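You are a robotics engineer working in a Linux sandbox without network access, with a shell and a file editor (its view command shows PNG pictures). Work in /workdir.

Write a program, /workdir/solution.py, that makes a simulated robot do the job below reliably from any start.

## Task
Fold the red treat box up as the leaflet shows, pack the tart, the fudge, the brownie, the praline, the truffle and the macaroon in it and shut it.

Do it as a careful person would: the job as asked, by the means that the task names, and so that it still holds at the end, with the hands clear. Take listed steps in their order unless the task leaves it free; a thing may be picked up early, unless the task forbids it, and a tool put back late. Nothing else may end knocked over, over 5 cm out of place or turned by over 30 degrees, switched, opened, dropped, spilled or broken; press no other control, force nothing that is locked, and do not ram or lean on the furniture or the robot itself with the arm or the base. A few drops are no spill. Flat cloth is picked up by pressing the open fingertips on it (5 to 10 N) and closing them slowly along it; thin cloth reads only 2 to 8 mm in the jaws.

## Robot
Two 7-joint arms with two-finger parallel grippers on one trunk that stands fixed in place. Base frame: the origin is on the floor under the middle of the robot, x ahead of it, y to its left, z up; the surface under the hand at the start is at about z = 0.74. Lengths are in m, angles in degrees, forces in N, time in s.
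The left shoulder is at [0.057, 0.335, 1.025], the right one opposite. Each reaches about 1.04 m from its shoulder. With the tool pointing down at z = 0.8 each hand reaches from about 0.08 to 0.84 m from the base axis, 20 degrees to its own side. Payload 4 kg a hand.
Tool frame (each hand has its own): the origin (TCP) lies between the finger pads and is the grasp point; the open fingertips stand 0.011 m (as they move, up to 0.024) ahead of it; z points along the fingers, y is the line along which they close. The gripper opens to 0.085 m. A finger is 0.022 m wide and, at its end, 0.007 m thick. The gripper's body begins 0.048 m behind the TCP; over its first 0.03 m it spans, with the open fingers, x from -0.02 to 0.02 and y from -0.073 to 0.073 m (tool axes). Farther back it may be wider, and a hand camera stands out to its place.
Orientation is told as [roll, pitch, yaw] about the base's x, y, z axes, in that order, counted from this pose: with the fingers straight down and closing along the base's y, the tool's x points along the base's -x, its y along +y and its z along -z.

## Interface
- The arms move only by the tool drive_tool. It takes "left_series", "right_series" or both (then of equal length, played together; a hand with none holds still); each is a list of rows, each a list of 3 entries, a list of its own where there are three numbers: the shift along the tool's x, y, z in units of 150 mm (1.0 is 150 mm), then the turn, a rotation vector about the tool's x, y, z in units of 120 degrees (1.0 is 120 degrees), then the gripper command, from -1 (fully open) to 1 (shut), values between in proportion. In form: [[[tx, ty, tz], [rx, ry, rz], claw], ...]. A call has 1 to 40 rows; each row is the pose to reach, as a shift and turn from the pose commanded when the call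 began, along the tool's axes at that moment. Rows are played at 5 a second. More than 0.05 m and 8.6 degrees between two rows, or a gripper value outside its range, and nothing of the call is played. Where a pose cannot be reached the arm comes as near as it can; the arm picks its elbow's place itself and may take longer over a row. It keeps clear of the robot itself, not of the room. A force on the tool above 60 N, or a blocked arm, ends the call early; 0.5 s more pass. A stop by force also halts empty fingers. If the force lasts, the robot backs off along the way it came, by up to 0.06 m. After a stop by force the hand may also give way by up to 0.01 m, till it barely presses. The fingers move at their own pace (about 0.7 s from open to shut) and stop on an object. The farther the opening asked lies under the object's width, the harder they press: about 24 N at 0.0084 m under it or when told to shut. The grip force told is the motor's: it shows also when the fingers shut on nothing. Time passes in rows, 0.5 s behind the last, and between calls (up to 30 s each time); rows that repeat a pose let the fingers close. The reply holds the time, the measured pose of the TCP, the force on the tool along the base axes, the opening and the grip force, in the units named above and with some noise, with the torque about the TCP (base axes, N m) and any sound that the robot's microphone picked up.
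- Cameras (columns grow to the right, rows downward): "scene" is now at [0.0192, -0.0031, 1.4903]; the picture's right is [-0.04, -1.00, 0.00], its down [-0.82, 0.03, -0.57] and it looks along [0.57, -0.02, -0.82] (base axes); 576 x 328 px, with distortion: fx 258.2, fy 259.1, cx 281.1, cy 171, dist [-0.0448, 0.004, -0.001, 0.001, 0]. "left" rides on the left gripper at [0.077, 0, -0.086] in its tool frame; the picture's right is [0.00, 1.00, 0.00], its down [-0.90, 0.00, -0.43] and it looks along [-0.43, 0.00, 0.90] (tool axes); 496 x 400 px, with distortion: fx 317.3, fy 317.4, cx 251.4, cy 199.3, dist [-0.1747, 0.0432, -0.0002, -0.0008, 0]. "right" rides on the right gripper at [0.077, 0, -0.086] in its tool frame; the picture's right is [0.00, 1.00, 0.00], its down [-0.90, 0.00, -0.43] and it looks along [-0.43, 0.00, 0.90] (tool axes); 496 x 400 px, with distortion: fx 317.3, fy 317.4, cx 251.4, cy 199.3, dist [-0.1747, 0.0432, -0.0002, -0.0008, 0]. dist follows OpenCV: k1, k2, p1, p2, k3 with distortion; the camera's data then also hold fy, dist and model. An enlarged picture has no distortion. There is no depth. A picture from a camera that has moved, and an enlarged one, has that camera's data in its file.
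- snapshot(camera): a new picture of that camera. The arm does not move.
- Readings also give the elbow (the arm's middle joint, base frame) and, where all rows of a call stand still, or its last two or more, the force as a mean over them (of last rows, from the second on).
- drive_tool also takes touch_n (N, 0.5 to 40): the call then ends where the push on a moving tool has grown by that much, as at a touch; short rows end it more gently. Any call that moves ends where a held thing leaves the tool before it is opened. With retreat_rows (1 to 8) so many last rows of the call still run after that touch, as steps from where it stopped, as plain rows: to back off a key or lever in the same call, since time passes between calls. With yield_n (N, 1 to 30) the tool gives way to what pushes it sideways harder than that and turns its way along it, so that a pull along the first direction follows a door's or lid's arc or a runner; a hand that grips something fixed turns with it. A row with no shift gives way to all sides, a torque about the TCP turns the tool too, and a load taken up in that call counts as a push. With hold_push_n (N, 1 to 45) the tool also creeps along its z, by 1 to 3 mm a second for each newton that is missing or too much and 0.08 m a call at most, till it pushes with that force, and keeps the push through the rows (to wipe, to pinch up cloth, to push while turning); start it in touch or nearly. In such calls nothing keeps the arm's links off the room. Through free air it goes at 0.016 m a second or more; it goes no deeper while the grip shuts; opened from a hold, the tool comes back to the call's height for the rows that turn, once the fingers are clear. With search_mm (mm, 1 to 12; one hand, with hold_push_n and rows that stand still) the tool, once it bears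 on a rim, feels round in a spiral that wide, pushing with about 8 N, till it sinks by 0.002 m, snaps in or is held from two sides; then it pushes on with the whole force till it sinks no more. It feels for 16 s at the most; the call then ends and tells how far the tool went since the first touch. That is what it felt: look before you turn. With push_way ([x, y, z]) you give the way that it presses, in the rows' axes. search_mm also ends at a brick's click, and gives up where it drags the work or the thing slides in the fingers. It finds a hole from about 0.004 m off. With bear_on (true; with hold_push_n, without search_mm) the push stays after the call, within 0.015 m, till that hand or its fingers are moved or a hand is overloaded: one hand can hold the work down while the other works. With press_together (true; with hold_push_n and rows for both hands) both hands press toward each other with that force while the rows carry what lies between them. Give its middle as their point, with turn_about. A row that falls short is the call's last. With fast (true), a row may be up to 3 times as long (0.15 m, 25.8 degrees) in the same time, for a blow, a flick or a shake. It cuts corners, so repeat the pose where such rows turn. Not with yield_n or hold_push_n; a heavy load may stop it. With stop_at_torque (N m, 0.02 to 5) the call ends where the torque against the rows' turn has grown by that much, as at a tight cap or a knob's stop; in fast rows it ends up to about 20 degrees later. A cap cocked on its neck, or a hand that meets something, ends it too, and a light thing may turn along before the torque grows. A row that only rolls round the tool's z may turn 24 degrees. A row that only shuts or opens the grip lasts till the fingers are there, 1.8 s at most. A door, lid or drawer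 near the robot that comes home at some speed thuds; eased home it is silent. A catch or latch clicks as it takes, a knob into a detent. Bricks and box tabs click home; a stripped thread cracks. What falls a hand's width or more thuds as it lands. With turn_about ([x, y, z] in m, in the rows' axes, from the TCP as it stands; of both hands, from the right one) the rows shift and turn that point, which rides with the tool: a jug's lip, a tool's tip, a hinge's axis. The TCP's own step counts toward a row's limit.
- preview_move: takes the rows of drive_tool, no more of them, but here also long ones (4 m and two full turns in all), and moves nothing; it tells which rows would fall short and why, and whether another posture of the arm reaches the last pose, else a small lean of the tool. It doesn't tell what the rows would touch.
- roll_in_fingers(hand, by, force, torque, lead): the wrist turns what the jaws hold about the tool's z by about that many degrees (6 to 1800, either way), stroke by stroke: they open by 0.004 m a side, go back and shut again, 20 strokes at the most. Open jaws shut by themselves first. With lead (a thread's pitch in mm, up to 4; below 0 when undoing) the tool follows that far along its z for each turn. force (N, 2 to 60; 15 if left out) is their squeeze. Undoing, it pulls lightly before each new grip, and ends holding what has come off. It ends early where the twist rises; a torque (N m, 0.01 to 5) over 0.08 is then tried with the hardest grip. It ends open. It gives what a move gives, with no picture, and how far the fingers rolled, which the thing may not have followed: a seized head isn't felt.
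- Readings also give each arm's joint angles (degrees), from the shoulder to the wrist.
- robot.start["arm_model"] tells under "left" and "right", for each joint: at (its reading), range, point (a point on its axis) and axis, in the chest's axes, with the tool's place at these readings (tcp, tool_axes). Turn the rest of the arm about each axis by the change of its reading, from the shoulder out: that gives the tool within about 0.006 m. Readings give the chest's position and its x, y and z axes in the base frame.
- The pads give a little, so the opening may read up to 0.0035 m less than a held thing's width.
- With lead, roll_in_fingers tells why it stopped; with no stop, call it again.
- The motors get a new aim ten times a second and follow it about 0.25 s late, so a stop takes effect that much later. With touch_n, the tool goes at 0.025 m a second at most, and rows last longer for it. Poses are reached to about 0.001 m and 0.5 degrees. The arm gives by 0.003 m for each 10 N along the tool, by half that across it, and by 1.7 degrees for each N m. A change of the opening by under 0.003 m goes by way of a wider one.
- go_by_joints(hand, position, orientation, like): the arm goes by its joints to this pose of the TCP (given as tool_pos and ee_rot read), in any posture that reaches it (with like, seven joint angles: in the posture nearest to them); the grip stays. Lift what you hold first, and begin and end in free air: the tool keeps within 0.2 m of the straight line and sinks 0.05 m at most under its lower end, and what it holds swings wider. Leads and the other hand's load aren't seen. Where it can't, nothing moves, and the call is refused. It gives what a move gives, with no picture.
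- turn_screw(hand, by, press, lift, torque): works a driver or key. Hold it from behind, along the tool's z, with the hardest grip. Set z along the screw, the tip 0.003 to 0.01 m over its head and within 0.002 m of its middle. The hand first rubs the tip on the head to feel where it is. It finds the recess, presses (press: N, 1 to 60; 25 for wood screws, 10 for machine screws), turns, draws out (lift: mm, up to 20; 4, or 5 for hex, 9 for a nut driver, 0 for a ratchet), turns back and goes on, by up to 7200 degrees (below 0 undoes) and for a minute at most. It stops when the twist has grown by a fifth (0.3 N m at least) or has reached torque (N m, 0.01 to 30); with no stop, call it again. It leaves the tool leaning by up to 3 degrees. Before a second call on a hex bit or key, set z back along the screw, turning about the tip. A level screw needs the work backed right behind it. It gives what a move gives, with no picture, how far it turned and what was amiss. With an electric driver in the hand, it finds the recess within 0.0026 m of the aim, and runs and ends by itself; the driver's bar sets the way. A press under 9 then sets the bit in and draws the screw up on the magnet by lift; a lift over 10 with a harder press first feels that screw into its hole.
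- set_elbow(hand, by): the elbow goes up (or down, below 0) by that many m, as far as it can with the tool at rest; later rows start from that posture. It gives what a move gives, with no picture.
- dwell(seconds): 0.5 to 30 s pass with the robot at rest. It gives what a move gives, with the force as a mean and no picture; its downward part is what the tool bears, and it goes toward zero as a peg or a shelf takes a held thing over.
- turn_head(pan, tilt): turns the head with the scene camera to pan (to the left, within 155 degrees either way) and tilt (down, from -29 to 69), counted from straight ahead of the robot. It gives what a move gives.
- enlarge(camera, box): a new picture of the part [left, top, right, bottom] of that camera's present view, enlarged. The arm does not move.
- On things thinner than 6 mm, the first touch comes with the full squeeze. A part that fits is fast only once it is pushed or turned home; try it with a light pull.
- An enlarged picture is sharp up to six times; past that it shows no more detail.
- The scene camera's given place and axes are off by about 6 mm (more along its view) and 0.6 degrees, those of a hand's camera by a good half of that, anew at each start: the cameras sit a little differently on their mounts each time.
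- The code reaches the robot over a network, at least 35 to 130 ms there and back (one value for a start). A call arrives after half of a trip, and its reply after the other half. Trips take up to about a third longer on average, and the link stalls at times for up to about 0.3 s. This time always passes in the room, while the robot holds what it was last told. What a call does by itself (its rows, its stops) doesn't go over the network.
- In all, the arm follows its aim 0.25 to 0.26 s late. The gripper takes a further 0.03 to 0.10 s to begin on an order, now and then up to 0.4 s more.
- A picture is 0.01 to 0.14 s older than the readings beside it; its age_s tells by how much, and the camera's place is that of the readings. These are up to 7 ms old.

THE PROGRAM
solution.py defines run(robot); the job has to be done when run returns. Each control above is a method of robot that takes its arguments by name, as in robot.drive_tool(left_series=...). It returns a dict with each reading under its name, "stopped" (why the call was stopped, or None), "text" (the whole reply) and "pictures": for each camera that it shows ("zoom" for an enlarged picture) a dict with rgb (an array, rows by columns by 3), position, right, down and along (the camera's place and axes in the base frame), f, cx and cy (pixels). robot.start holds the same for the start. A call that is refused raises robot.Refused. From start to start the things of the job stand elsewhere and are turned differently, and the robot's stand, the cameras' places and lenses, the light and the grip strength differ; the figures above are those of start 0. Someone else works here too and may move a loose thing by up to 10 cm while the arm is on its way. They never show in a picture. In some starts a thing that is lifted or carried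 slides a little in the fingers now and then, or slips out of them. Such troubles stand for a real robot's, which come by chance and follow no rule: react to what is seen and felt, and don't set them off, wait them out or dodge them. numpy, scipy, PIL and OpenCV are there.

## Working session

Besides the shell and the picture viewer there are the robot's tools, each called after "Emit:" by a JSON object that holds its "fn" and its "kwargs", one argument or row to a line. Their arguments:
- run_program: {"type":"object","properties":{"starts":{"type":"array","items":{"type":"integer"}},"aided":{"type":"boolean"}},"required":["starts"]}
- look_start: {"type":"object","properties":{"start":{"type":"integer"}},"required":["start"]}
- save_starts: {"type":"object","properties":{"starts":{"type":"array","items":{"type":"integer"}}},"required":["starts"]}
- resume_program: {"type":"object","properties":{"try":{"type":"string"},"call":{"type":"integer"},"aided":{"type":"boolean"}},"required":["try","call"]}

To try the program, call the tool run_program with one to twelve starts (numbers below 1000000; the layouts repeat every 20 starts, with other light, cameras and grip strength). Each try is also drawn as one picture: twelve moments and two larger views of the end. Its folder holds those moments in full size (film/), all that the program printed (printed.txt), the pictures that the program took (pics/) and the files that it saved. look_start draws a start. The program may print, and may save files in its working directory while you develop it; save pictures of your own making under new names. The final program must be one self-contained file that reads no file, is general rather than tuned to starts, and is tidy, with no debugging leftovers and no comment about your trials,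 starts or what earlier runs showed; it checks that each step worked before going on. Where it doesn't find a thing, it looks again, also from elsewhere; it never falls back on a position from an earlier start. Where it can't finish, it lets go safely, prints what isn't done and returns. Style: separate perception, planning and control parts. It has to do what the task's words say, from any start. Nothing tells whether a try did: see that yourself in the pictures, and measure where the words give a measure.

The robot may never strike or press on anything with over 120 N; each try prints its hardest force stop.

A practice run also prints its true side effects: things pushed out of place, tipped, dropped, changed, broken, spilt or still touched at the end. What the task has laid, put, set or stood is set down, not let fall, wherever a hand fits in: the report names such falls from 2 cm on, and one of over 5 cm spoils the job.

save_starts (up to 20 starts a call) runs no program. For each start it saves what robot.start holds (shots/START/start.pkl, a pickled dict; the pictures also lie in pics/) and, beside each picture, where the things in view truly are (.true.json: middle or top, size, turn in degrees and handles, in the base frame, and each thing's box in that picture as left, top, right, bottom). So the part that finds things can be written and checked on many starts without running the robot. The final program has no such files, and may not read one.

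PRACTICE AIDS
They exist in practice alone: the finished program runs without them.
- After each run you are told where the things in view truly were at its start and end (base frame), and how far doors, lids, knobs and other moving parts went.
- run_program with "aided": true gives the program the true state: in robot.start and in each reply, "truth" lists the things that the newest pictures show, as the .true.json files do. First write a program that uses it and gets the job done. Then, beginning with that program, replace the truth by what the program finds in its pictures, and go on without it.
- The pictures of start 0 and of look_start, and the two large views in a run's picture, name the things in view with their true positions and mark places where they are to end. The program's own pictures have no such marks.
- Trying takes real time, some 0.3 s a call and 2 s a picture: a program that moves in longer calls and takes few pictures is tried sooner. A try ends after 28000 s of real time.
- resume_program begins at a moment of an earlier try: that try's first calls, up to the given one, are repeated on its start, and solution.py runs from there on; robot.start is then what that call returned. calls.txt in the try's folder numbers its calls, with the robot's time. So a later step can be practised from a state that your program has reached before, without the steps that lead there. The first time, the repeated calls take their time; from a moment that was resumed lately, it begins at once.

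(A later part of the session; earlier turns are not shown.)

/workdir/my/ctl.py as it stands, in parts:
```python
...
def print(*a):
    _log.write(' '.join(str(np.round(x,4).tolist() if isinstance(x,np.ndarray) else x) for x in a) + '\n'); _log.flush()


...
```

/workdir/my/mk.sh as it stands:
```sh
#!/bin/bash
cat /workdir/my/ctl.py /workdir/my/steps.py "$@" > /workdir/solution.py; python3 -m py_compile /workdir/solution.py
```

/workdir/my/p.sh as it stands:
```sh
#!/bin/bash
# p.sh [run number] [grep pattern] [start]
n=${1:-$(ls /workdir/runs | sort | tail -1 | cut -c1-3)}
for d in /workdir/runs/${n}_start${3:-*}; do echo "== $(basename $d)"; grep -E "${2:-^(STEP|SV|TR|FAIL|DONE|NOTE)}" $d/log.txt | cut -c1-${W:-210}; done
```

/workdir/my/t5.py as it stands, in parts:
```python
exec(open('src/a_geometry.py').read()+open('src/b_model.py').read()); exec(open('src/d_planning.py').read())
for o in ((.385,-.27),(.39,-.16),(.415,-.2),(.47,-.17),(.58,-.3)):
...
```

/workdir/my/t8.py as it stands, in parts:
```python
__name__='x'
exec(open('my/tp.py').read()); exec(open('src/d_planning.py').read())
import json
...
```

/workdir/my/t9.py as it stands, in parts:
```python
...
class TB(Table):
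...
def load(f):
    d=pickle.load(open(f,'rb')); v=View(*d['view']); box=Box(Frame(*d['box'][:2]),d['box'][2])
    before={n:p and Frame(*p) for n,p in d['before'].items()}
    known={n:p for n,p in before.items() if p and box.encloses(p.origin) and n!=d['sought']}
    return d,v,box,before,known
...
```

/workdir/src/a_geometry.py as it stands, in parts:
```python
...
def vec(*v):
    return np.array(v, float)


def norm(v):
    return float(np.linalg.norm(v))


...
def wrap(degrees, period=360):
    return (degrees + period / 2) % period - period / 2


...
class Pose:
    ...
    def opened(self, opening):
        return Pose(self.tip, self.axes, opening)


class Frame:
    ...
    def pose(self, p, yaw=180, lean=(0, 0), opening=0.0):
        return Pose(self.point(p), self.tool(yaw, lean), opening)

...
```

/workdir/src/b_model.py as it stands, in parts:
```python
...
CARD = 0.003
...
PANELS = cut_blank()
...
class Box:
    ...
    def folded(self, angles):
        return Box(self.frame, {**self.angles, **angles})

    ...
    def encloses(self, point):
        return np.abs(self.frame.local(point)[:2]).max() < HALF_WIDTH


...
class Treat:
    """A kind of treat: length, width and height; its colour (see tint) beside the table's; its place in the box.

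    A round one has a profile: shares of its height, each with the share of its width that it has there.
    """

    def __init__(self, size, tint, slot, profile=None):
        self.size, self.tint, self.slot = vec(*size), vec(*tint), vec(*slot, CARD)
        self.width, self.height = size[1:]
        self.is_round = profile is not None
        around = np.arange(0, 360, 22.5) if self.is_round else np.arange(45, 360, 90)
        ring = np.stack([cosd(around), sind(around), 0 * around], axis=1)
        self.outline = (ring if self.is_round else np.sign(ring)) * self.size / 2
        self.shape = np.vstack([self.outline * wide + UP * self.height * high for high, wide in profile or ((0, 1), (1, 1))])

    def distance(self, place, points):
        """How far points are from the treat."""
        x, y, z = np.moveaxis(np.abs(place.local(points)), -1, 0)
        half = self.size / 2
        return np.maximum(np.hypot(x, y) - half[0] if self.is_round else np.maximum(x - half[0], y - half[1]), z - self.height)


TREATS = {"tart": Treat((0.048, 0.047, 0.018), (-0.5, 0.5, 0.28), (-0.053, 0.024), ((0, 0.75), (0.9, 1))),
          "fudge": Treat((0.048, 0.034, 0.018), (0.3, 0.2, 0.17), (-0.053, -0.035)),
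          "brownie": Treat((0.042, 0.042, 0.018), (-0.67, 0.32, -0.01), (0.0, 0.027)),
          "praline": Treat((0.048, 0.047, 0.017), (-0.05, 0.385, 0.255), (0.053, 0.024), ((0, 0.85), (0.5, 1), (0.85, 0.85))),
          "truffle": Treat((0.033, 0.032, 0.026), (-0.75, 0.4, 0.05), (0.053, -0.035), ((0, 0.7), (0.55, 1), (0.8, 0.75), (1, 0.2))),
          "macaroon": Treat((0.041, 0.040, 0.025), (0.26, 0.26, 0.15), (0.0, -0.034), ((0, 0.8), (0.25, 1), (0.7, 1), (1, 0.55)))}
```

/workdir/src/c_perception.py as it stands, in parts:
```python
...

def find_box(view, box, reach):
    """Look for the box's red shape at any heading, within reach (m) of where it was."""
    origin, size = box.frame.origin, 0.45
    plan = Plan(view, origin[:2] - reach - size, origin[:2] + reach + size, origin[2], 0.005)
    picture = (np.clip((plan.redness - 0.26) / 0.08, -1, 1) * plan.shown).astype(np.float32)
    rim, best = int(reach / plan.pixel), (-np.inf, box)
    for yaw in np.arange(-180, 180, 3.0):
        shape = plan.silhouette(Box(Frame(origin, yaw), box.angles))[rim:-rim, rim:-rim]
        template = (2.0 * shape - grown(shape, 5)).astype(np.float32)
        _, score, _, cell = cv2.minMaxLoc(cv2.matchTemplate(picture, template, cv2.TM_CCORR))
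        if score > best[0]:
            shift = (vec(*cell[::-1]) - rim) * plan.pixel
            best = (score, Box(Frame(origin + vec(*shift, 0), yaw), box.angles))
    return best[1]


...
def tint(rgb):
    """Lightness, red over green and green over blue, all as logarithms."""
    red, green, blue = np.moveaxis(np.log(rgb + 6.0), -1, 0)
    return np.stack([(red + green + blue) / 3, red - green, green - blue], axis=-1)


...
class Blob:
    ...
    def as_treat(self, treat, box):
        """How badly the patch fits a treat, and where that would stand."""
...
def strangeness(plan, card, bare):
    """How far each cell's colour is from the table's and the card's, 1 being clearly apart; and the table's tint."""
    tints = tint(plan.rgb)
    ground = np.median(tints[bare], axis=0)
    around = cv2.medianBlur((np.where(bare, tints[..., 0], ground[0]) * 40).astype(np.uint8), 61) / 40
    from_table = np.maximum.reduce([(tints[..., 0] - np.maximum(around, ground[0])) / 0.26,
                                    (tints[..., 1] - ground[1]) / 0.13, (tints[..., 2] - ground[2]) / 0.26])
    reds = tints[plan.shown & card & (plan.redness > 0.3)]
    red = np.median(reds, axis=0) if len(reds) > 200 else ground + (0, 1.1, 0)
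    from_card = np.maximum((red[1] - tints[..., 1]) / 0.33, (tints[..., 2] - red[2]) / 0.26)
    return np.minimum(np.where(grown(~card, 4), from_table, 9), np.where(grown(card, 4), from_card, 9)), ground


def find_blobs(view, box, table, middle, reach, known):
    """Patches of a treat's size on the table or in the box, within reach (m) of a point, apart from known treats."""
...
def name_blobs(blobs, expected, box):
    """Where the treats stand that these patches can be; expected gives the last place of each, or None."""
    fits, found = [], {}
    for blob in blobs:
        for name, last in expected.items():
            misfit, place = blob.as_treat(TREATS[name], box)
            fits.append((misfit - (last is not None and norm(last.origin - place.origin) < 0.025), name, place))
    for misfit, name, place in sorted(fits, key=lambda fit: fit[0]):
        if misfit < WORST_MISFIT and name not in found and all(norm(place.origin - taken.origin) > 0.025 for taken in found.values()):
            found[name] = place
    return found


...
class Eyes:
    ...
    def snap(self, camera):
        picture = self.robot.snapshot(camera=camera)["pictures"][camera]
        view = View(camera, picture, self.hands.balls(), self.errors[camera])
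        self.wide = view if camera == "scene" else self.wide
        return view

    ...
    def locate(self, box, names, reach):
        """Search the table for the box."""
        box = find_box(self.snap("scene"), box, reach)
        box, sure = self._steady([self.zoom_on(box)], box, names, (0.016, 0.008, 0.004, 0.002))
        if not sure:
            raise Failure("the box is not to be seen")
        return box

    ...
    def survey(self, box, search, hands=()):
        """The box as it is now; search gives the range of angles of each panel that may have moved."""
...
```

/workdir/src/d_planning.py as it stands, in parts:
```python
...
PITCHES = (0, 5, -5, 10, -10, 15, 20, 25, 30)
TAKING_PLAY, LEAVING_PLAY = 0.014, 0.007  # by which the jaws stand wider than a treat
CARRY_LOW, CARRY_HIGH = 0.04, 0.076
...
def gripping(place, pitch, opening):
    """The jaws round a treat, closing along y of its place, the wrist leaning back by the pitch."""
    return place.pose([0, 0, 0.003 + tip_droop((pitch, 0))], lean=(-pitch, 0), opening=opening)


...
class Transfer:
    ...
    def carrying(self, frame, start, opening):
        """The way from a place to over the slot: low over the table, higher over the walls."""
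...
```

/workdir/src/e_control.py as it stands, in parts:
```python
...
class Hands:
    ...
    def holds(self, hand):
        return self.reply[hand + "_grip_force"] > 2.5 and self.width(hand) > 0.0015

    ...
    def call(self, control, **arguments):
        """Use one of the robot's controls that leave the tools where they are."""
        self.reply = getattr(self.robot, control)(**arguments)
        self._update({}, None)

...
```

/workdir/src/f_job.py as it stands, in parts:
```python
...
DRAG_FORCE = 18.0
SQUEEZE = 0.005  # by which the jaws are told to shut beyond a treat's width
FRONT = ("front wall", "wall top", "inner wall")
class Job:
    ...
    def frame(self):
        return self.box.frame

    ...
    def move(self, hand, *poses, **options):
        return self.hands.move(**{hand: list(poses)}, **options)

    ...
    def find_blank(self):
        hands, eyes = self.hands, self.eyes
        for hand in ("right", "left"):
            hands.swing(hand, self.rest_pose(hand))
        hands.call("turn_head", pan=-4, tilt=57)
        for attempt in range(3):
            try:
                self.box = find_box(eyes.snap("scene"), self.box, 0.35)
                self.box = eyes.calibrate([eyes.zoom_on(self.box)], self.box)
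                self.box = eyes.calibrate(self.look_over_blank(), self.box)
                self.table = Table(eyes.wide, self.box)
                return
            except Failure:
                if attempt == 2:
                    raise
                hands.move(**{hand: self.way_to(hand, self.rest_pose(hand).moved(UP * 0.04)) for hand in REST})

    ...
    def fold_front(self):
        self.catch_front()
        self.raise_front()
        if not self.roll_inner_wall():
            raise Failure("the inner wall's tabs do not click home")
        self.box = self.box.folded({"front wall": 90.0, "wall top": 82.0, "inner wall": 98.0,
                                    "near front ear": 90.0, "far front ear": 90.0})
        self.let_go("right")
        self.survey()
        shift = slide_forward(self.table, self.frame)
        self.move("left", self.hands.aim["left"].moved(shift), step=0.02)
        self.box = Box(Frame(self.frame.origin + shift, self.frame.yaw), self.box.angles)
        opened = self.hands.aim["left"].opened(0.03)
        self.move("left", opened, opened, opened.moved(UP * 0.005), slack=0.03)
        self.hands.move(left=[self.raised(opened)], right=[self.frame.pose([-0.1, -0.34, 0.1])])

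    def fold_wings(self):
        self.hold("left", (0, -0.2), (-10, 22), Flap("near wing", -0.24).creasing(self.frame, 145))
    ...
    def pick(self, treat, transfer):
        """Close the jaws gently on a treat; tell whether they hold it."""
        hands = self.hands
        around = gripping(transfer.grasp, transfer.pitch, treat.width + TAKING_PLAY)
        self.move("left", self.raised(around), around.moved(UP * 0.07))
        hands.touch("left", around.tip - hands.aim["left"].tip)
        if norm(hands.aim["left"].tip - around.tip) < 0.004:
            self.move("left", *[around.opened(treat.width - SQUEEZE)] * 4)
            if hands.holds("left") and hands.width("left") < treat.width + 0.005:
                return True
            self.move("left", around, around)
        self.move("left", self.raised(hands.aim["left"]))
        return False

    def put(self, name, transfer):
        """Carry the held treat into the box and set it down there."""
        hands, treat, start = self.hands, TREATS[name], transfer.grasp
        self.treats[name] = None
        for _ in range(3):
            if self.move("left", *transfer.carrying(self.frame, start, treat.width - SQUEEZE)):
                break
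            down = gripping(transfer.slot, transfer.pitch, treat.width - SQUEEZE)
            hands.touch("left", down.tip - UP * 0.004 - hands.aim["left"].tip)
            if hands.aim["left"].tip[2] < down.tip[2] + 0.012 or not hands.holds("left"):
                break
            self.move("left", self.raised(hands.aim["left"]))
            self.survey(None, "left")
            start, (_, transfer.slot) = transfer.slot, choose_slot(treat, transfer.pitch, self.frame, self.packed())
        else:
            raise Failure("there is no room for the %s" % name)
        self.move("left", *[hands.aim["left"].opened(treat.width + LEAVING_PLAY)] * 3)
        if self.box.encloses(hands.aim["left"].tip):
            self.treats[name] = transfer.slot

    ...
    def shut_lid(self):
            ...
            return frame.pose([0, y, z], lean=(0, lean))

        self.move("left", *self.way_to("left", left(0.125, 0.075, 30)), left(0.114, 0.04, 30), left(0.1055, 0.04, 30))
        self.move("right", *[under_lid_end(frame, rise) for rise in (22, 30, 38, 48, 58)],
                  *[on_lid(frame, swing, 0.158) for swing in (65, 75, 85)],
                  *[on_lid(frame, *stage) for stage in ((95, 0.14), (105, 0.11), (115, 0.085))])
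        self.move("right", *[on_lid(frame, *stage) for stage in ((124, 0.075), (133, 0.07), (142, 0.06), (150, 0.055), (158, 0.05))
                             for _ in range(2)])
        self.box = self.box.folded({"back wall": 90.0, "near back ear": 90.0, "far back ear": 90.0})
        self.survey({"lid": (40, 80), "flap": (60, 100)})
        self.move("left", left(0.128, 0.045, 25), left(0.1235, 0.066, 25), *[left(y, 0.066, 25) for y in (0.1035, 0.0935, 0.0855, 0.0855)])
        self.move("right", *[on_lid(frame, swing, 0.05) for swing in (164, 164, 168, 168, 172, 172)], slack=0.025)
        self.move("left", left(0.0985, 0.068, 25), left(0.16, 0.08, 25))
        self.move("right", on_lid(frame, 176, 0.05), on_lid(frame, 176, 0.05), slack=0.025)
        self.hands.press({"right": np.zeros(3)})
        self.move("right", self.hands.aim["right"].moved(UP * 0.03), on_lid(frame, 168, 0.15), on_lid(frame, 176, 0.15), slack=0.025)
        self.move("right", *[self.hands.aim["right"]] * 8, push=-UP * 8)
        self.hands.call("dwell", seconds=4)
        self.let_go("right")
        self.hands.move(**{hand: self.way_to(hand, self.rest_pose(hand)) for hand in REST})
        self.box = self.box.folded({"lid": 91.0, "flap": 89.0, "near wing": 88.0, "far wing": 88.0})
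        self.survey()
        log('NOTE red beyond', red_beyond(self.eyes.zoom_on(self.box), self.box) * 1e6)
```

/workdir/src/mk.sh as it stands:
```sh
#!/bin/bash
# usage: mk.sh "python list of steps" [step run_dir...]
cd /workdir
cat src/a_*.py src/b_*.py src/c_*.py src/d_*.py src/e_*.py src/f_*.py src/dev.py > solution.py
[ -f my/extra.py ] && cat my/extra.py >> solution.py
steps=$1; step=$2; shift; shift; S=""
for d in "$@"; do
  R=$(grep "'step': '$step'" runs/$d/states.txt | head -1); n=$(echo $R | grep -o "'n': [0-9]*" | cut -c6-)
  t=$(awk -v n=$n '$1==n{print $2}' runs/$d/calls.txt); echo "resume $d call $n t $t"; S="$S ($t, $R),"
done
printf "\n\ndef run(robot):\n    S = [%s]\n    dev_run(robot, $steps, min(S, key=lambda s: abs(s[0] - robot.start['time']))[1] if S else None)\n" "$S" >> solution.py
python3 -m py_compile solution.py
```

```bash
cd /workdir; my/p.sh 045 . | sed -E 's/\| .*box\(/box(/; s/R\([^)]*\)F\([^)]*\)//; s/ bw=.* ag / ag /' | cut -c1-150 | grep -v "^  \(look_from\|approach\)" | head -70
```

```text
== 045_start17
STEP pack #231 t356 at 497,-69,740 0.1 J 18,44,-26,86,9,44,-42 -46,52,-18,85,-16,66,-48
TR1 #235 scene tart=True err tart(-0,-2) fudg(-0,-2,1) brow(-0,-2,4) pral(-2,-4) truf(-3,-1) maca(-5,-5) true(-93,156,9) cpu 0.3
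SV2 #237 moved(0,0,0.0) err(-0,1,-0.1) ag 0.89/311 pics 1 cpu 0.3
TR3 #238 left tart=True err tart(-1,-0) true(-93,156,9) cpu 0.0
NOTE pick pitch 0 yaw -40 gap 19 at (403,87) slot (-53,24,0)
  pick #239 t365 L(-94,154,73)F(0,1,0)w61.1g0  box(-0,1,-0)
  touch #240 t368 L(-95,155,3)F(-0,-0,-1)w61.1g0  box(-0,1,-0)
  pick #241 t369 L(-94,156,3)F(-0,0,-1)w43.5g3  box(-0,1,-0)
  put #242 t372 L(-53,25,76)F(-0,0,-0)w43.5g2  box(-0,1,-0)
  touch #243 t376 L(-53,25,5)F(0,-0,0)w43.5g2  box(-0,1,-0) stopped in row 2 (left hand): the force on the tool changed by as much as 
  put #244 t377 L(-53,24,5)F(1,-0,-0)w53.8g0  box(-0,1,-0)
TR4 #246 left tart=True err tart(-1,-0) true(-51,25,12) cpu 0.0
SV5 #248 moved(0,0,0.0) err(-0,1,-0.1) ag 0.90/328 pics 1 cpu 0.3
TR6 #249 left fudge=True err fudg(1,-1,1) pral(1,-2) truf(-0,-0) true(63,245,9) cpu 0.1
NOTE pick pitch 0 yaw 36 gap 27 at (561,176) slot (-53,-35,0)
  pick #250 t383 L(64,245,74)F(-0,-0,0)w47.9g0  box(-0,1,-0)
  touch #251 t386 L(63,245,3)F(0,-0,0)w47.9g0  box(-0,1,-0)
  pick #252 t388 L(63,244,3)F(-0,1,0)w34.2g10  box(-0,1,-0)
  put #253 t391 L(-52,-34,75)F(0,1,-1)w34.2g10  box(-0,1,-0)
  touch #254 t395 L(-53,-35,4)F(1,-1,-0)w34.2g10  box(-0,1,-0) stopped in row 2 (left hand): the force on the tool changed by as much 
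  put #255 t396 L(-53,-35,5)F(1,0,0)w41.1g0  box(-0,1,-0)
TR7 #257 left fudge=True err fudg(-3,-0,-12) true(-53,-35,12) cpu 0.0
SV8 #259 moved(-0,-0,-0.0) err(-0,1,-0.1) ag 0.90/328 pics 1 cpu 0.4
TR9 #260 left brownie=True err brow(0,-0,1) true(-96,294,9) cpu 0.0
NOTE pick pitch 0 yaw 18 gap 112 at (401,225) slot (0,27,0)
  pick #261 t402 L(-95,293,72)F(-0,-0,1)w56.6g0  box(-0,1,-0)
  touch #262 t406 L(-96,293,3)F(-1,-1,0)w56.6g0  box(-0,1,-0)
  pick #263 t407 L(-96,293,3)F(0,-0,-1)w37.8g2  box(-0,1,-0)
  pick #264 t408 L(-95,293,4)F(-0,-0,0)w56.3g0  box(-0,1,-0)
  pick #265 t409 L(-95,294,90)F(-1,-0,-0)w56.3g0  box(-0,1,-0)
SV10 #267 moved(0,-0,0.0) err(-0,1,-0.1) ag 0.90/327 pics 1 cpu 0.3
TR11 #268 left brownie=True err brow(0,-1,0) true(-96,294,9) cpu 0.0
NOTE pick pitch 0 yaw 18 gap 112 at (401,224) slot (0,27,0)
  pick #269 t412 L(-96,293,73)F(-0,-0,0)w55.9g0  box(-0,1,-0)
  touch #270 t415 L(-96,294,3)F(0,1,-0)w55.9g0  box(-0,1,-0)
  pick #271 t417 L(-96,293,4)F(-0,-0,0)w37.7g2  box(-0,1,-0)
  pick #272 t418 L(-95,293,3)F(0,-0,1)w55.7g0  box(-0,1,-0)
  pick #273 t419 L(-95,293,90)F(0,0,-0)w55.7g0  box(-0,1,-0)
SV12 #275 moved(-0,-0,0.0) err(-0,1,-0.1) ag 0.90/327 pics 1 cpu 0.3
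TR13 #276 left brownie=True err brow(-0,0,0) true(-95,293,9) cpu 0.0
NOTE pick pitch 0 yaw 18 gap 112 at (402,224) slot (0,27,0)
  pick #277 t422 L(-97,292,73)F(0,0,0)w56.5g0  box(-0,1,-0)
  touch #278 t425 L(-95,293,4)F(0,1,-0)w56.5g0  box(-0,1,-0)
  pick #279 t426 L(-95,294,3)F(1,-0,-1)w37.9g2  box(-0,1,-0)
  pick #280 t427 L(-95,293,3)F(1,-2,1)w56.0g0  box(-0,1,-0)
  pick #281 t428 L(-95,293,90)F(0,-0,0)w56.0g0  box(-0,1,-0)
SV14 #283 moved(0,0,-0.0) err(-0,1,-0.1) ag 0.89/327 pics 1 cpu 0.3
TR15 #284 left brownie=True err brow(-0,0,0) true(-96,293,9) cpu 0.0
NOTE pick pitch 0 yaw 18 gap 112 at (401,224) slot (0,27,0)
  pick #285 t431 L(-97,293,73)F(-1,-0,1)w56.2g0  box(-0,1,-0)
  touch #286 t435 L(-96,293,4)F(-0,-0,0)w56.2g0  box(-0,1,-0)
  pick #287 t436 L(-97,294,3)F(-1,0,-1)w38.0g2  box(-0,1,-0)
  pick #288 t437 L(-96,293,3)F(0,1,-0)w55.5g0  box(-0,1,-0)
  pick #289 t438 L(-95,293,90)F(1,-1,1)w55.5g0  box(-0,1,-0)
SV16 #291 moved(0,0,0.0) err(-0,1,-0.1) ag 0.90/327 pics 1 cpu 0.3
TR17 #292 left brownie=True err brow(-0,-0,0) true(-97,294,9) cpu 0.0
NOTE pick pitch 0 yaw 18 gap 113 at (400,225) slot (0,27,0)
  pick #293 t441 L(-97,294,74)F(-1,0,0)w56.3g0  box(-0,1,-0)
  touch #294 t445 L(-97,293,2)F(0,-1,-0)w56.3g0  box(-0,1,-0)
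  pick #295 t446 L(-96,293,3)F(1,-1,0)w38.1g2  box(-0,1,-0)
  pick #296 t447 L(-97,293,3)F(0,0,-0)w56.0g0  box(-0,1,-0)
  pick #297 t448 L(-98,294,89)F(-1,0,-0)w56.0g0  box(-0,1,-0)
SV18 #299 moved(-0,-0,-0.0) err(-0,1,-0.1) ag 0.89/327 pics 1 cpu 0.3
TR19 #300 left brownie=True err brow(-0,-1,0) true(-96,294,9) cpu 0.0
NOTE pick pitch 0 yaw 18 gap 112 at (401,224) slot (0,27,0)
  pick #301 t451 L(-96,293,73)F(-0,1,-0)w56.0g0  box(-0,1,-0)
  touch #302 t454 L(-97,293,4)F(0,-1,0)w56.0g0  box(-0,1,-0)
  pick #303 t456 L(-95,293,3)F(-0,-0,0)w38.3g2  box(-0,1,-0)
  pick #304 t457 L(-96,293,2)F(0,-1,0)w55.7g0  box(-0,1,-0)
```

```bash
cd /workdir && python3 - <<'E'
def sub(path, old, new, count=1):
    s=open(path).read(); assert old in s, (path, old); open(path,'w').write(s.replace(old,new,count))
sub('src/f_job.py','''            self.move("left", *[around.opened(treat.width - SQUEEZE)] * 4)
''','''            self.move("left", *[around.opened(treat.width - SQUEEZE)] * 3)
            if hands.width("left") - SQUEEZE < hands.aim["left"].opening - 0.0032:
                self.move("left", *[around.opened(hands.width("left") - SQUEEZE)] * 2)
''')
sub('src/f_job.py','''        hands, treat, start = self.hands, TREATS[name], transfer.grasp
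        self.treats[name] = None
''','''        hands, treat, start = self.hands, TREATS[name], transfer.grasp
        squeezing, width = hands.aim["left"].opening, hands.width("left")
        self.treats[name] = None
''')
sub('src/f_job.py','transfer.carrying(self.frame, start, treat.width - SQUEEZE)','transfer.carrying(self.frame, start, squeezing)')
sub('src/f_job.py','gripping(transfer.slot, transfer.pitch, treat.width - SQUEEZE)','gripping(transfer.slot, transfer.pitch, squeezing)')
sub('src/f_job.py','.opened(treat.width + LEAVING_PLAY)] * 3)','.opened(max(width + 0.005, treat.width + LEAVING_PLAY - 0.002))] * 3)')
sub('src/f_job.py','SQUEEZE = 0.005 ','SQUEEZE = 0.0058 ')
E
src/mk.sh "['pack','shut_lid']" shut_lid 043_start17; python3 my/t9.py 045_start17 4 7
```

```text
resume 043_start17 call 230 t 355.5
tr04.pkl tart tart[-1. -0.]
tr07.pkl fudge fudg[-3. -0.]-12
```

View /workdir/my/m1.png

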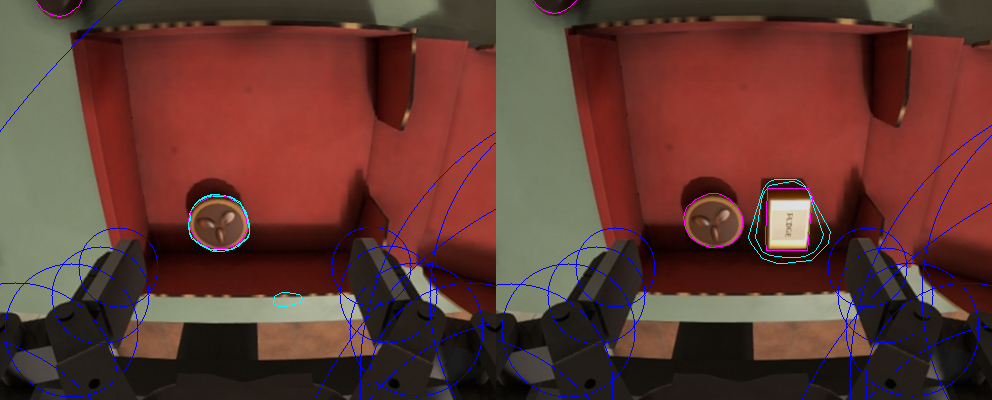

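Emit:
{"fn": "resume_program", "kwargs": {
  "try": "043_start17",
  "call": 230,
  "aided": true
}}

```text
start 17: the program ran to its end; ended at 513 s after 96 calls; force stops 0; side effects: none; picture: runs/046_start17/film.png
truly, at the start (base frame, m): red treat box middle [0.527, -0.206, 0.741], turned -180.0 degrees; tart middle [0.404, 0.087, 0.749], turned 153.0 degrees; red treat box inside top [0.527, -0.208, 0.743], turned -180.0 degrees; fudge middle [0.56, 0.177, 0.749], turned -145.0 degrees; brownie middle [0.401, 0.225, 0.749], turned -163.0 degrees; praline middle [0.539, 0.277, 0.748], turned 130.0 degrees; truffle middle [0.619, 0.058, 0.753], turned -115.0 degrees; macaroon middle [0.625, 0.31, 0.752], turned 7.0 degrees; red treat box front wall middle [0.527, -0.082, 0.741], turned to -0.0 degrees (shut 90.0, open 0.0); red treat box wall top middle [0.527, -0.051, 0.741], turned to -0.0 degrees (shut 90.0, open 0.0); red treat box right side middle [0.408, -0.207, 0.741], turned to 0.0 degrees (shut 90.0, open 0.0); red treat box right front ear middle [0.408, -0.084, 0.741], turned to -0.0 degrees (shut 90.0, open 0.0); red treat box left side middle [0.647, -0.206, 0.741], turned to 0.0 degrees (shut 90.0, open 0.0); red treat box inner wall middle [0.526, -0.021, 0.741], turned to -0.0 degrees (shut 90.0, open 0.0); red treat box left front ear middle [0.646, -0.083, 0.741], turned to -0.0 degrees (shut 90.0, open 0.0); red treat box back wall middle [0.528, -0.331, 0.741], turned to -0.0 degrees (shut 90.0, open 0.0)
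truly, at the end (base frame, m): red treat box middle [0.497, -0.067, 0.741], turned -180.0 degrees; tart middle [0.445, -0.045, 0.752], turned -167.0 degrees; red treat box inside top [0.497, -0.069, 0.743], turned -180.0 degrees; fudge middle [0.439, -0.104, 0.752], turned -180.0 degrees; brownie middle [0.497, -0.041, 0.752], turned 180.0 degrees; praline middle [0.551, -0.045, 0.751], turned 129.0 degrees; truffle middle [0.55, -0.108, 0.756], turned -125.0 degrees; macaroon middle [0.495, -0.102, 0.755], turned 7.0 degrees; red treat box wall top middle [0.497, 0.026, 0.797], turned to 78.0 degrees (shut 90.0, open 0.0); red treat box front wall middle [0.497, 0.03, 0.769], turned to 89.6 degrees (shut 90.0, open 0.0); red treat box inner wall middle [0.497, 0.023, 0.771], turned to 101.1 degrees (shut 90.0, open 0.0); red treat box lid flap middle [0.497, 0.019, 0.767], turned to 88.7 degrees (shut 90.0, open 0.0); red treat box left front ear middle [0.559, 0.026, 0.769], turned to 89.6 degrees (shut 90.0, open 0.0); red treat box right side middle [0.405, -0.067, 0.769], turned to 89.5 degrees (shut 90.0, open 0.0); red treat box right lid wing middle [0.409, -0.069, 0.771], turned to 88.1 degrees (shut 90.0, open 0.0); red treat box lid middle [0.497, -0.072, 0.793], turned to 91.7 degrees (shut 90.0, open 0.0)
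truly, parts that move: red treat box front wall turns from 90 (shut) to 0 (open) degrees: -0 at the start, -0 to 89.6 on the way, 89.6 at the end; red treat box wall top turns from 90 (shut) to 0 (open) degrees: -0 at the start, -0 to 78 on the way, 78 at the end; red treat box right side turns from 90 (shut) to 0 (open) degrees: 0 at the start, 0 to 89.5 on the way, 89.5 at the end; red treat box right front ear turns from 90 (shut) to 0 (open) degrees: -0 at the start, -0 to -0 on the way, -0 at the end; red treat box left side turns from 90 (shut) to 0 (open) degrees: 0 at the start, 0 to 88.6 on the way, 88.6 at the end; red treat box inner wall turns from 90 (shut) to 0 (open) degrees: -0 at the start, -0 to 101.1 on the way, 101.1 at the end; red treat box left front ear turns from 90 (shut) to 0 (open) degrees: -0 at the start, -0 to 89.6 on the way, 89.6 at the end; red treat box back wall turns from 90 (shut) to 0 (open) degrees: -0 at the start, -0 to 90.4 on the way, 90.4 at the end
```

```bash
cd /workdir; cat > my/q.sh <<'E'
#!/bin/bash
# compact packing log
/workdir/my/p.sh $1 . $2 | sed -n '/^==/p;/STEP pack/,/^==/p' | sed -E 's/\| .*box\(/box(/; s/R\([^)]*\)F\([^)]*\)//; s/ bw=.* ag / ag /; s/stopped in row . \(left hand\): the force on.*/TOUCH/' | cut -c1-150 | grep -v "^  \(look_from\|approach\)"
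E
chmod +x my/q.sh; my/q.sh 046 | grep -v "^  \(pick.*g0 \|touch.*g0 \|put.*g0\)\|^SV" | head -70
```

```text
== 046_start17
STEP pack #231 t356 at 497,-69,740 0.1 J 18,44,-26,86,9,44,-42 -46,52,-18,85,-16,66,-48
TR1 #235 scene tart=True err tart(-0,-2) fudg(-0,-2,1) brow(-0,-2,4) pral(-2,-4) truf(-3,-1) maca(-5,-5) true(-93,156,9) cpu 0.3
TR3 #238 left tart=True err tart(-1,-0) true(-93,156,9) cpu 0.0
NOTE pick pitch 0 yaw -40 gap 19 at (403,87) slot (-53,24,0)
  pick #241 t369 L(-94,156,3)F(-0,0,-1)w42.7g3  box(-0,1,-0)
  pick #242 t370 L(-95,155,3)F(0,-1,-0)w39.9g5  box(-0,1,-0)
  put #243 t372 L(-54,23,77)F(1,-0,-0)w39.9g4  box(-0,1,-0)
  touch #244 t376 L(-53,23,4)F(-0,0,1)w39.9g4  box(-0,1,-0) TOUCH
TR4 #247 left tart=True err tart(-0,-0) true(-52,23,12) cpu 0.1
TR6 #250 left fudge=True err fudg(1,-0,1) pral(1,-2) truf(-0,0) true(63,246,9) cpu 0.1
NOTE pick pitch 0 yaw 36 gap 27 at (561,177) slot (-57,-35,0)
  pick #253 t388 L(64,244,3)F(0,0,-0)w33.9g12  box(-0,1,-0)
  put #254 t392 L(-56,-35,75)F(0,-1,1)w33.9g12  box(-0,1,-0)
  touch #255 t395 L(-58,-35,5)F(0,1,1)w33.9g12  box(-0,1,-0) TOUCH
TR7 #258 left fudge=True err fudg(1,-0,-3) true(-58,-35,12) cpu 0.0
TR9 #261 left brownie=True err brow(-0,-1,-2) true(-96,294,9) cpu 0.0
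NOTE pick pitch 0 yaw 15 gap 109 at (401,224) slot (0,27,0)
  pick #264 t407 L(-96,293,3)F(1,0,0)w37.2g3  box(-0,1,-0)
  pick #265 t408 L(-95,293,3)F(0,-1,-1)w34.0g7  box(-0,1,-0)
  put #266 t412 L(-2,26,75)F(-0,-1,0)w34.0g7  box(-0,1,-0)
  touch #267 t415 L(0,28,6)F(-1,1,0)w34.2g6  box(-0,1,-0) TOUCH
TR10 #270 left brownie=True err brow(-1,-1,-3) true(-0,28,12) cpu 0.0
TR12 #273 left praline=True err pral(-0,-1) true(42,346,8) cpu 0.0
NOTE pick pitch 0 yaw 0 gap 45 at (539,276) slot (53,24,0)
  pick #276 t429 L(42,346,3)F(-0,-1,-0)w47.0g10  box(-0,1,-0)
  put #277 t432 L(54,23,76)F(-0,-1,1)w47.0g10  box(-0,1,-0)
  touch #278 t436 L(53,23,3)F(-0,0,0)w47.0g10  box(-0,1,-0) TOUCH
TR13 #281 left praline=True err pral(-1,-1) true(54,23,11) cpu 0.0
TR15 #284 left truffle=True err truf(0,-1) true(122,127,13) cpu 0.0
NOTE pick pitch 0 yaw 10 gap 16 at (619,57) slot (53,-39,0)
  pick #287 t448 L(123,125,4)F(-0,0,0)w32.5g11  box(-0,1,-0)
  put #288 t451 L(53,-39,75)F(1,1,-0)w32.5g11  box(-0,1,-0)
  touch #289 t454 L(52,-40,5)F(0,1,1)w32.5g11  box(-0,1,-0) TOUCH
TR16 #292 left truffle=True err truf(-2,-1) true(53,-40,16) cpu 0.0
TR18 #295 left macaroon=True err maca(2,-1) true(128,379,12) cpu 0.0
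NOTE pick pitch 0 yaw 0 gap 226 at (627,309) slot (0,-34,0)
  pick #298 t468 L(130,377,3)F(-0,-0,-0)w40.6g12  box(-0,1,-0)
  put #299 t472 L(1,-33,76)F(1,0,-1)w40.6g12  box(-0,1,-0)
  touch #300 t476 L(-1,-34,4)F(0,-0,0)w40.6g12  box(-0,1,-0) TOUCH
TR19 #303 left macaroon=True err maca(-2,-0) true(-2,-33,15) cpu 0.0
TR20 #305 left tart=True err tart(-0,-0) true(-52,23,12) cpu 0.0
TR21 #305 left fudge=True err fudg(0,-0,0) true(-58,-35,12) cpu 0.0
TR22 #305 left brownie=True err brow(-0,-1,-3) true(-0,28,12) cpu 0.0
TR23 #305 left praline=True err pral(-1,-0) true(54,23,11) cpu 0.0
TR24 #305 left truffle=True err truf(-2,-0) true(53,-40,16) cpu 0.0
TR25 #305 left macaroon=True err maca(-2,-0) true(-2,-33,15) cpu 0.0
  pack #306 t482 L(1,0,134)F(0,-0,0)  box(-0,1,-0)
STEP shut_lid #306 t482 at 497,-69,740 0.1 J 36,46,-12,66,10,69,-48 -46,52,-18,85,-16,66,-48
  shut_lid #308 t484 L(1,106,39)F(1,1,0)  box(-0,1,-0)
  shut_lid #309 t488 L(0,107,39)F(-1,-0,0)  box(-0,1,-0)
  shut_lid #310 t490 L(0,107,39)F(1,-0,0)  box(-0,2,-0)
  shut_lid #315 t493 L(1,-85,66)F(-1,-0,0)  box(1,-2,180)
  shut_lid #316 t495 L(1,-85,66)F(1,-2,-2)  box(1,-2,180)
  shut_lid #317 t496 L(1,-160,82)F(0,0,0)  box(1,-2,180)
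  shut_lid #318 t497 L(0,-159,81)F(-1,0,-0)  box(1,-2,180)
  press #319 t500 L(0,-159,81)F(0,0,-0)  box(1,-2,180)
  shut_lid #320 t501 L(0,-160,81)F(-0,0,-0)  box(1,-2,180)
  shut_lid #321 t503 L(0,-159,81)F(-0,1,-0)  box(1,-2,180)
  shut_lid #322 t508 L(0,-159,81)F(1,-0,-0)  box(1,-2,180)
  let_go #323 t509 L(0,-159,81)F(1,-1,-0)  box(1,-2,180)
  shut_lid #324 t513 L(97,-357,269)F(1,-0,0)  box(1,-2,180)
NOTE red beyond 0.0
STEP END #326 t513 at 497,-68,740 -179.8 J -23,8,-34,102,5,71,-12 -62,13,-32,96,7,73,29
DONE t513 at 497,-68,740 -179.8
```

```bash
cd /workdir && W=250 my/p.sh 046 "^SV" | tail -4; cat > my/t11.py <<'E'
import sys,glob; args=sys.argv[1:]; sys.argv=sys.argv[:1]
exec(open('my/t9.py').read())
R={}
for a in args:
  for f in sorted(glob.glob(f'runs/{a}*/tr*.pkl')):
    d,v,box,before,known=load(f); n=d['sought']
    if n not in d['truth']: continue
    c=vec(*d['truth'][n]['centre']); blobs=find_blobs(v,box,TB(d['top']),d['middle'],d['reach'],known)
    fits=[b.as_treat(TREATS[n],box)+(b,) for b in blobs if norm((b.middle-c)[:2])<.025]
    key=(n,v.camera,bool(box.encloses(c)))
    if not fits: print(f,key,'none'); continue
    m,p,b=min(fits,key=lambda x:x[0]); e=(p.origin-c)[:2]*1000
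    R.setdefault(key,[]).append([m,*e,0 if TREATS[n].is_round else wrap(p.yaw-d['truth'][n]['yaw'],90),*b.tint,np.median([x[0] for x in fits]+[9]*(3-len(fits)))])
    if m>3 or norm(e)>4 and v.camera=='left': print(f,key,round(m,1),e.round(),b.tint.round(2))
for k,r in sorted(R.items()):
    r=np.array(r); print(k,len(r),'misfit %.1f max %.1f med-level max %.1f'%(r[:,0].mean(),r[:,0].max(),r[:,-1].max()),'err',r[:,1:4].mean(0).round(1),np.abs(r[:,1:4]).max(0).round(0),'tint',r[:,4:7].mean(0).round(2))
E
python3 my/t11.py 045 046 | grep True; sed -i 's|    from_card = np.maximum((red\[1\] - tints\[..., 1\]) / 0.33, (tints\[..., 2\] - red\[2\]) / 0.26)|    from_card = (red[1] - tints[..., 1]) / 0.33|' src/c_perception.py; echo; python3 my/t11.py 045 046;  python3 my/t9.py 046_start17 7 13 19 24
```

```text
SV17 #294 moved(-0,0,0.0) err(-0,1,-0.1) bw=30 fbe=84? ffe=90 fs=89? fwg=84 flap=79 fw=91 iw=104? nbe=83? nfe=91? ns=88? nwg=84 wt=83/78 ag 0.90/326 pics 1 cpu 0.4
SV26 #307 moved(0,-0,0.0) err(-0,1,-0.1) bw=30? fbe=84 ffe=90 fs=89 fwg=84? flap=79 fw=91 iw=104/101 lid=1? nbe=83? nfe=91? ns=88 nwg=85? wt=83/78 ag 0.90/316 pics 1 cpu 0.6
SV27 #314 moved(0,0,-179.9) err(1,-2,179.8) bw=90 fbe=90 ffe=90 fs=88? fwg=84? flap=93/78 fw=92 iw=104/101 lid=59/66 nbe=90? nfe=91? ns=83? nwg=85? wt=83/78 ag 0.62/565 pics 4 cpu 1.2
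SV28 #325 moved(0,-0,-0.0) err(0,-1,179.8) bw=91? fbe=90? ffe=90 fs=89? fwg=88? flap=89 fw=91 iw=104/101 lid=91 nbe=90? nfe=91? ns=89 nwg=88 wt=83/78 ag 0.91/174 pics 1 cpu 0.3
runs/045_start17/tr07.pkl ('fudge', 'left', True) 3.9 [-3. -0.] [0.14 0.19 0.  ]
runs/046_start17/tr07.pkl ('fudge', 'left', True) 3.0 [ 1. -0.] [0.17 0.2  0.01]
runs/046_start17/tr21.pkl ('fudge', 'left', True) 3.1 [ 0. -0.] [0.18 0.2  0.02]
('brownie', 'left', True) 2 misfit 1.2 max 1.3 med-level max 1.5 err [-0.8 -1.1 -3. ] [1. 1. 3.] tint [-0.75  0.34 -0.03]
('fudge', 'left', True) 3 misfit 3.3 max 3.9 med-level max 5.0 err [-0.6 -0.3 -5. ] [ 3.  0. 12.] tint [0.16 0.2  0.01]
('macaroon', 'left', True) 2 misfit 1.3 max 1.3 med-level max 1.6 err [-1.8 -0.4  0. ] [2. 0. 0.] tint [0.12 0.27 0.15]
('praline', 'left', True) 2 misfit 0.7 max 0.8 med-level max 1.0 err [-1.3 -0.7  0. ] [1. 1. 0.] tint [-0.17  0.4   0.26]
('tart', 'left', True) 3 misfit 1.8 max 1.8 med-level max 1.9 err [-0.4 -0.2  0. ] [1. 0. 0.] tint [-0.47  0.46  0.12]
('truffle', 'left', True) 2 misfit 2.0 max 2.1 med-level max 3.1 err [-2.2 -0.4  0. ] [2. 1. 0.] tint [-0.75  0.37 -0.01]

runs/045_start17/tr07.pkl ('fudge', 'left', True) 3.1 [-4. -2.] [ 0.47  0.12 -0.07]
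runs/046_start17/tr07.pkl ('fudge', 'left', True) 3.1 [-2. -2.] [ 0.43  0.14 -0.05]
('brownie', 'left', False) 9 misfit 1.2 max 1.2 med-level max 1.4 err [ 0.1 -0.3 -0.1] [1. 1. 2.] tint [-0.8   0.31 -0.03]
('brownie', 'left', True) 2 misfit 1.2 max 1.3 med-level max 1.5 err [-0.8 -1.1 -3. ] [1. 1. 3.] tint [-0.75  0.34 -0.03]
('fudge', 'left', False) 2 misfit 1.8 max 1.8 med-level max 1.9 err [ 0.6 -0.6  1. ] [1. 1. 1.] tint [0.4  0.12 0.03]
('fudge', 'left', True) 3 misfit 3.0 max 3.1 med-level max 3.3 err [-2.8 -1.5  0. ] [4. 2. 0.] tint [ 0.44  0.14 -0.05]
('macaroon', 'left', False) 1 misfit 1.2 max 1.2 med-level max 1.4 err [ 2.2 -1.5  0. ] [2. 1. 0.] tint [0.07 0.25 0.18]
('macaroon', 'left', True) 2 misfit 1.0 max 1.0 med-level max 1.2 err [ 0.7 -0.1  0. ] [1. 0. 0.] tint [0.08 0.28 0.15]
('praline', 'left', False) 1 misfit 0.6 max 0.6 med-level max 0.7 err [-0.1 -1.   0. ] [0. 1. 0.] tint [-0.15  0.37  0.26]
('praline', 'left', True) 2 misfit 0.6 max 0.6 med-level max 0.6 err [-1.6 -0.9  0. ] [2. 1. 0.] tint [-0.15  0.4   0.26]
('tart', 'left', False) 2 misfit 1.1 max 1.1 med-level max 1.1 err [-1.2 -0.3  0. ] [1. 0. 0.] tint [-0.73  0.54  0.28]
('tart', 'left', True) 3 misfit 1.5 max 1.5 med-level max 1.6 err [-1.3 -0.6  0. ] [2. 1. 0.] tint [-0.48  0.46  0.11]
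('tart', 'scene', False) 2 misfit 1.0 max 1.0 med-level max 1.3 err [-0.5 -1.6  0. ] [0. 2. 0.] tint [-0.48  0.53  0.33]
('truffle', 'left', False) 1 misfit 1.7 max 1.7 med-level max 2.0 err [ 0.3 -1.   0. ] [0. 1. 0.] tint [-0.83  0.34  0.01]
('truffle', 'left', True) 2 misfit 2.4 max 2.5 med-level max 3.1 err [-2.7 -0.7  0. ] [3. 1. 0.] tint [-0.73  0.36 -0.02]
tr07.pkl fudge fudg[-2. -2.]0
tr13.pkl praline pral[-2. -1.]
tr19.pkl macaroon maca[ 1. -0.]
tr24.pkl truffle truf[-3. -1.]
```

View /workdir/my/m1.png

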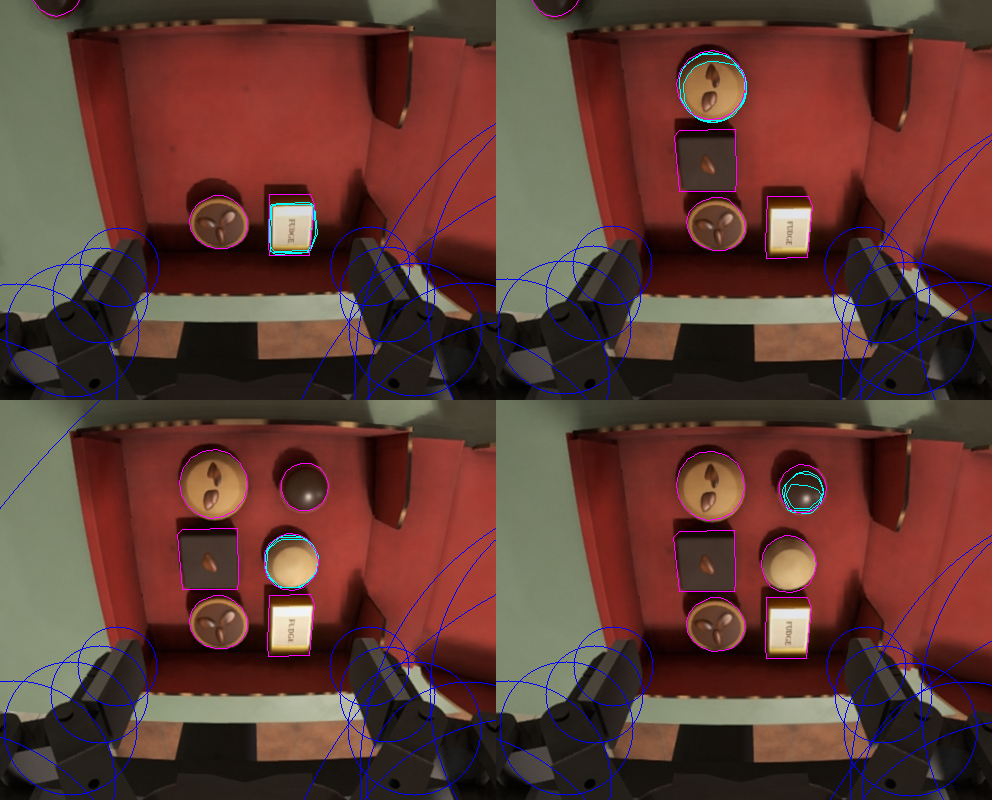

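```bash
cd /workdir && python3 - <<'E'
def sub(path, old, new, count=1):
    s=open(path).read(); assert old in s, (path, old); open(path,'w').write(s.replace(old,new,count))
sub('src/c_perception.py','from_card = (red[1] - tints[..., 1]) / 0.33','from_card = np.maximum((red[1] - tints[..., 1]) / 0.33, (tints[..., 2] - red[2]) / 0.55)')
sub('src/c_perception.py','misfit - (last is not None','misfit - 1.5 * (last is not None')
sub('src/c_perception.py','''def find_box(view, box, reach):
    """Look for the box's red shape at any heading, within reach (m) of where it was."""''','''def find_box(view, box, reach, swing):
    """Look for the box's red shape within reach (m) and swing (degrees) of where it was."""''')
sub('src/c_perception.py','for yaw in np.arange(-180, 180, 3.0):','for yaw in wrap(box.frame.yaw + np.arange(-swing, swing, 3.0)):')
sub('src/c_perception.py','box = find_box(self.snap("scene"), box, reach)','box = find_box(self.snap("scene"), box, reach, 60)')
sub('src/f_job.py','self.box, 0.35)','self.box, 0.35, 180)')
s=open('src/b_model.py').read(); a=s.index('TREATS = {')
s=s[:a]+'''TREATS = {
    "tart": Treat((0.048, 0.047, 0.018), 0.0395, (-0.55, 0.5, 0.25), (-0.053, 0.024), ((0, 0.75), (0.9, 1))),
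    "fudge": Treat((0.048, 0.034, 0.018), 0.0295, (0.33, 0.17, 0.1), (-0.053, -0.035)),
    "brownie": Treat((0.042, 0.042, 0.018), 0.034, (-0.7, 0.32, -0.01), (0.0, 0.027)),
    "praline": Treat((0.048, 0.047, 0.017), 0.0425, (-0.05, 0.385, 0.255), (0.053, 0.024), ((0, 0.85), (0.5, 1), (0.85, 0.85))),
    "truffle": Treat((0.033, 0.032, 0.026), 0.028, (-0.75, 0.38, 0.03), (0.053, -0.035),
                     ((0, 0.7), (0.55, 1), (0.8, 0.75), (1, 0.2))),
    "macaroon": Treat((0.041, 0.040, 0.025), 0.036, (0.2, 0.26, 0.15), (0.0, -0.034),
                      ((0, 0.8), (0.25, 1), (0.7, 1), (1, 0.55)))}
'''
s=s.replace('''    """A kind of treat: length, width and height; its colour (see tint) beside the table's; its place in the box.

    A round one has a profile: shares of its height, each with the share of its width that it has there.
    """

    def __init__(self, size, tint, slot, profile=None):
        self.size, self.tint, self.slot = vec(*size), vec(*tint), vec(*slot, CARD)
''','''    """A kind of treat.

    size: length, width, height; grip: the opening that holds it gently; tint: its colour beside the table's;
    slot: its place in the box; profile, of a round one: shares of its height, each with the share of its width there.
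    """

    def __init__(self, size, grip, tint, slot, profile=None):
        self.size, self.grip, self.tint, self.slot = vec(*size), grip, vec(*tint), vec(*slot, CARD)
''')
open('src/b_model.py','w').write(s)
sub('src/f_job.py','''            self.move("left", *[around.opened(treat.width - SQUEEZE)] * 3)
            if hands.width("left") - SQUEEZE < hands.aim["left"].opening - 0.0032:
                self.move("left", *[around.opened(hands.width("left") - SQUEEZE)] * 2)
''','''            self.move("left", *[around.opened(treat.grip)] * 4)
''')
sub('src/f_job.py','''        squeezing, width = hands.aim["left"].opening, hands.width("left")
''','')
sub('src/f_job.py','start, squeezing)','start, treat.grip)')
sub('src/f_job.py','transfer.pitch, squeezing)','transfer.pitch, treat.grip)')
sub('src/f_job.py','.opened(max(width + 0.005, treat.width + LEAVING_PLAY - 0.002))] * 3)','.opened(treat.width + LEAVING_PLAY)] * 3)')
sub('src/f_job.py','''SQUEEZE = 0.0058  # by which the jaws are told to shut beyond a treat's width
''','')
sub('src/d_planning.py','0.014, 0.007 ','0.014, 0.006 ')
sub('src/e_control.py','"_grip_force"] > 2.5','"_grip_force"] > 1.5')
sub('src/f_job.py','''        self.box = self.box.folded({"back wall": 90.0, "near back ear": 90.0, "far back ear": 90.0})
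        self.survey({"lid": (40, 80), "flap": (60, 100)})
''','')
sub('src/f_job.py','''self.box.folded({"lid": 91.0, "flap": 89.0, "near wing": 88.0, "far wing": 88.0})''','''self.box.folded(dict.fromkeys(PANELS, 90.0))''')
sub('src/f_job.py','''right=[self.frame.pose([-0.1, -0.34, 0.1])])
''','''right=[self.frame.pose([-0.1, -0.34, 0.1])])
        self.hands.call("set_elbow", hand="left", by=0.2)
''')
E
python3 my/t11.py 045 046 | grep True; src/mk.sh "['find_blank','slide_blank','fold_sides','fold_ears','fold_front','fold_wings','raise_back','pack','shut_lid']"
```

```text
('brownie', 'left', True) 2 misfit 1.1 max 1.2 med-level max 1.5 err [-0.8 -1.1 -3. ] [1. 1. 3.] tint [-0.75  0.34 -0.03]
('fudge', 'left', True) 3 misfit 1.9 max 2.0 med-level max 2.5 err [ 0.1 -0.2  1. ] [2. 0. 3.] tint [ 0.34  0.16 -0.02]
('macaroon', 'left', True) 2 misfit 0.9 max 0.9 med-level max 1.1 err [-0.5 -0.2  0. ] [1. 0. 0.] tint [0.09 0.28 0.15]
('praline', 'left', True) 2 misfit 0.6 max 0.6 med-level max 0.6 err [-1.6 -0.9  0. ] [2. 1. 0.] tint [-0.15  0.4   0.26]
('tart', 'left', True) 3 misfit 1.4 max 1.5 med-level max 1.6 err [-0.8 -0.5  0. ] [1. 1. 0.] tint [-0.48  0.46  0.11]
('truffle', 'left', True) 2 misfit 2.2 max 2.3 med-level max 2.9 err [-2.7 -0.7  0. ] [3. 1. 0.] tint [-0.73  0.36 -0.02]
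```

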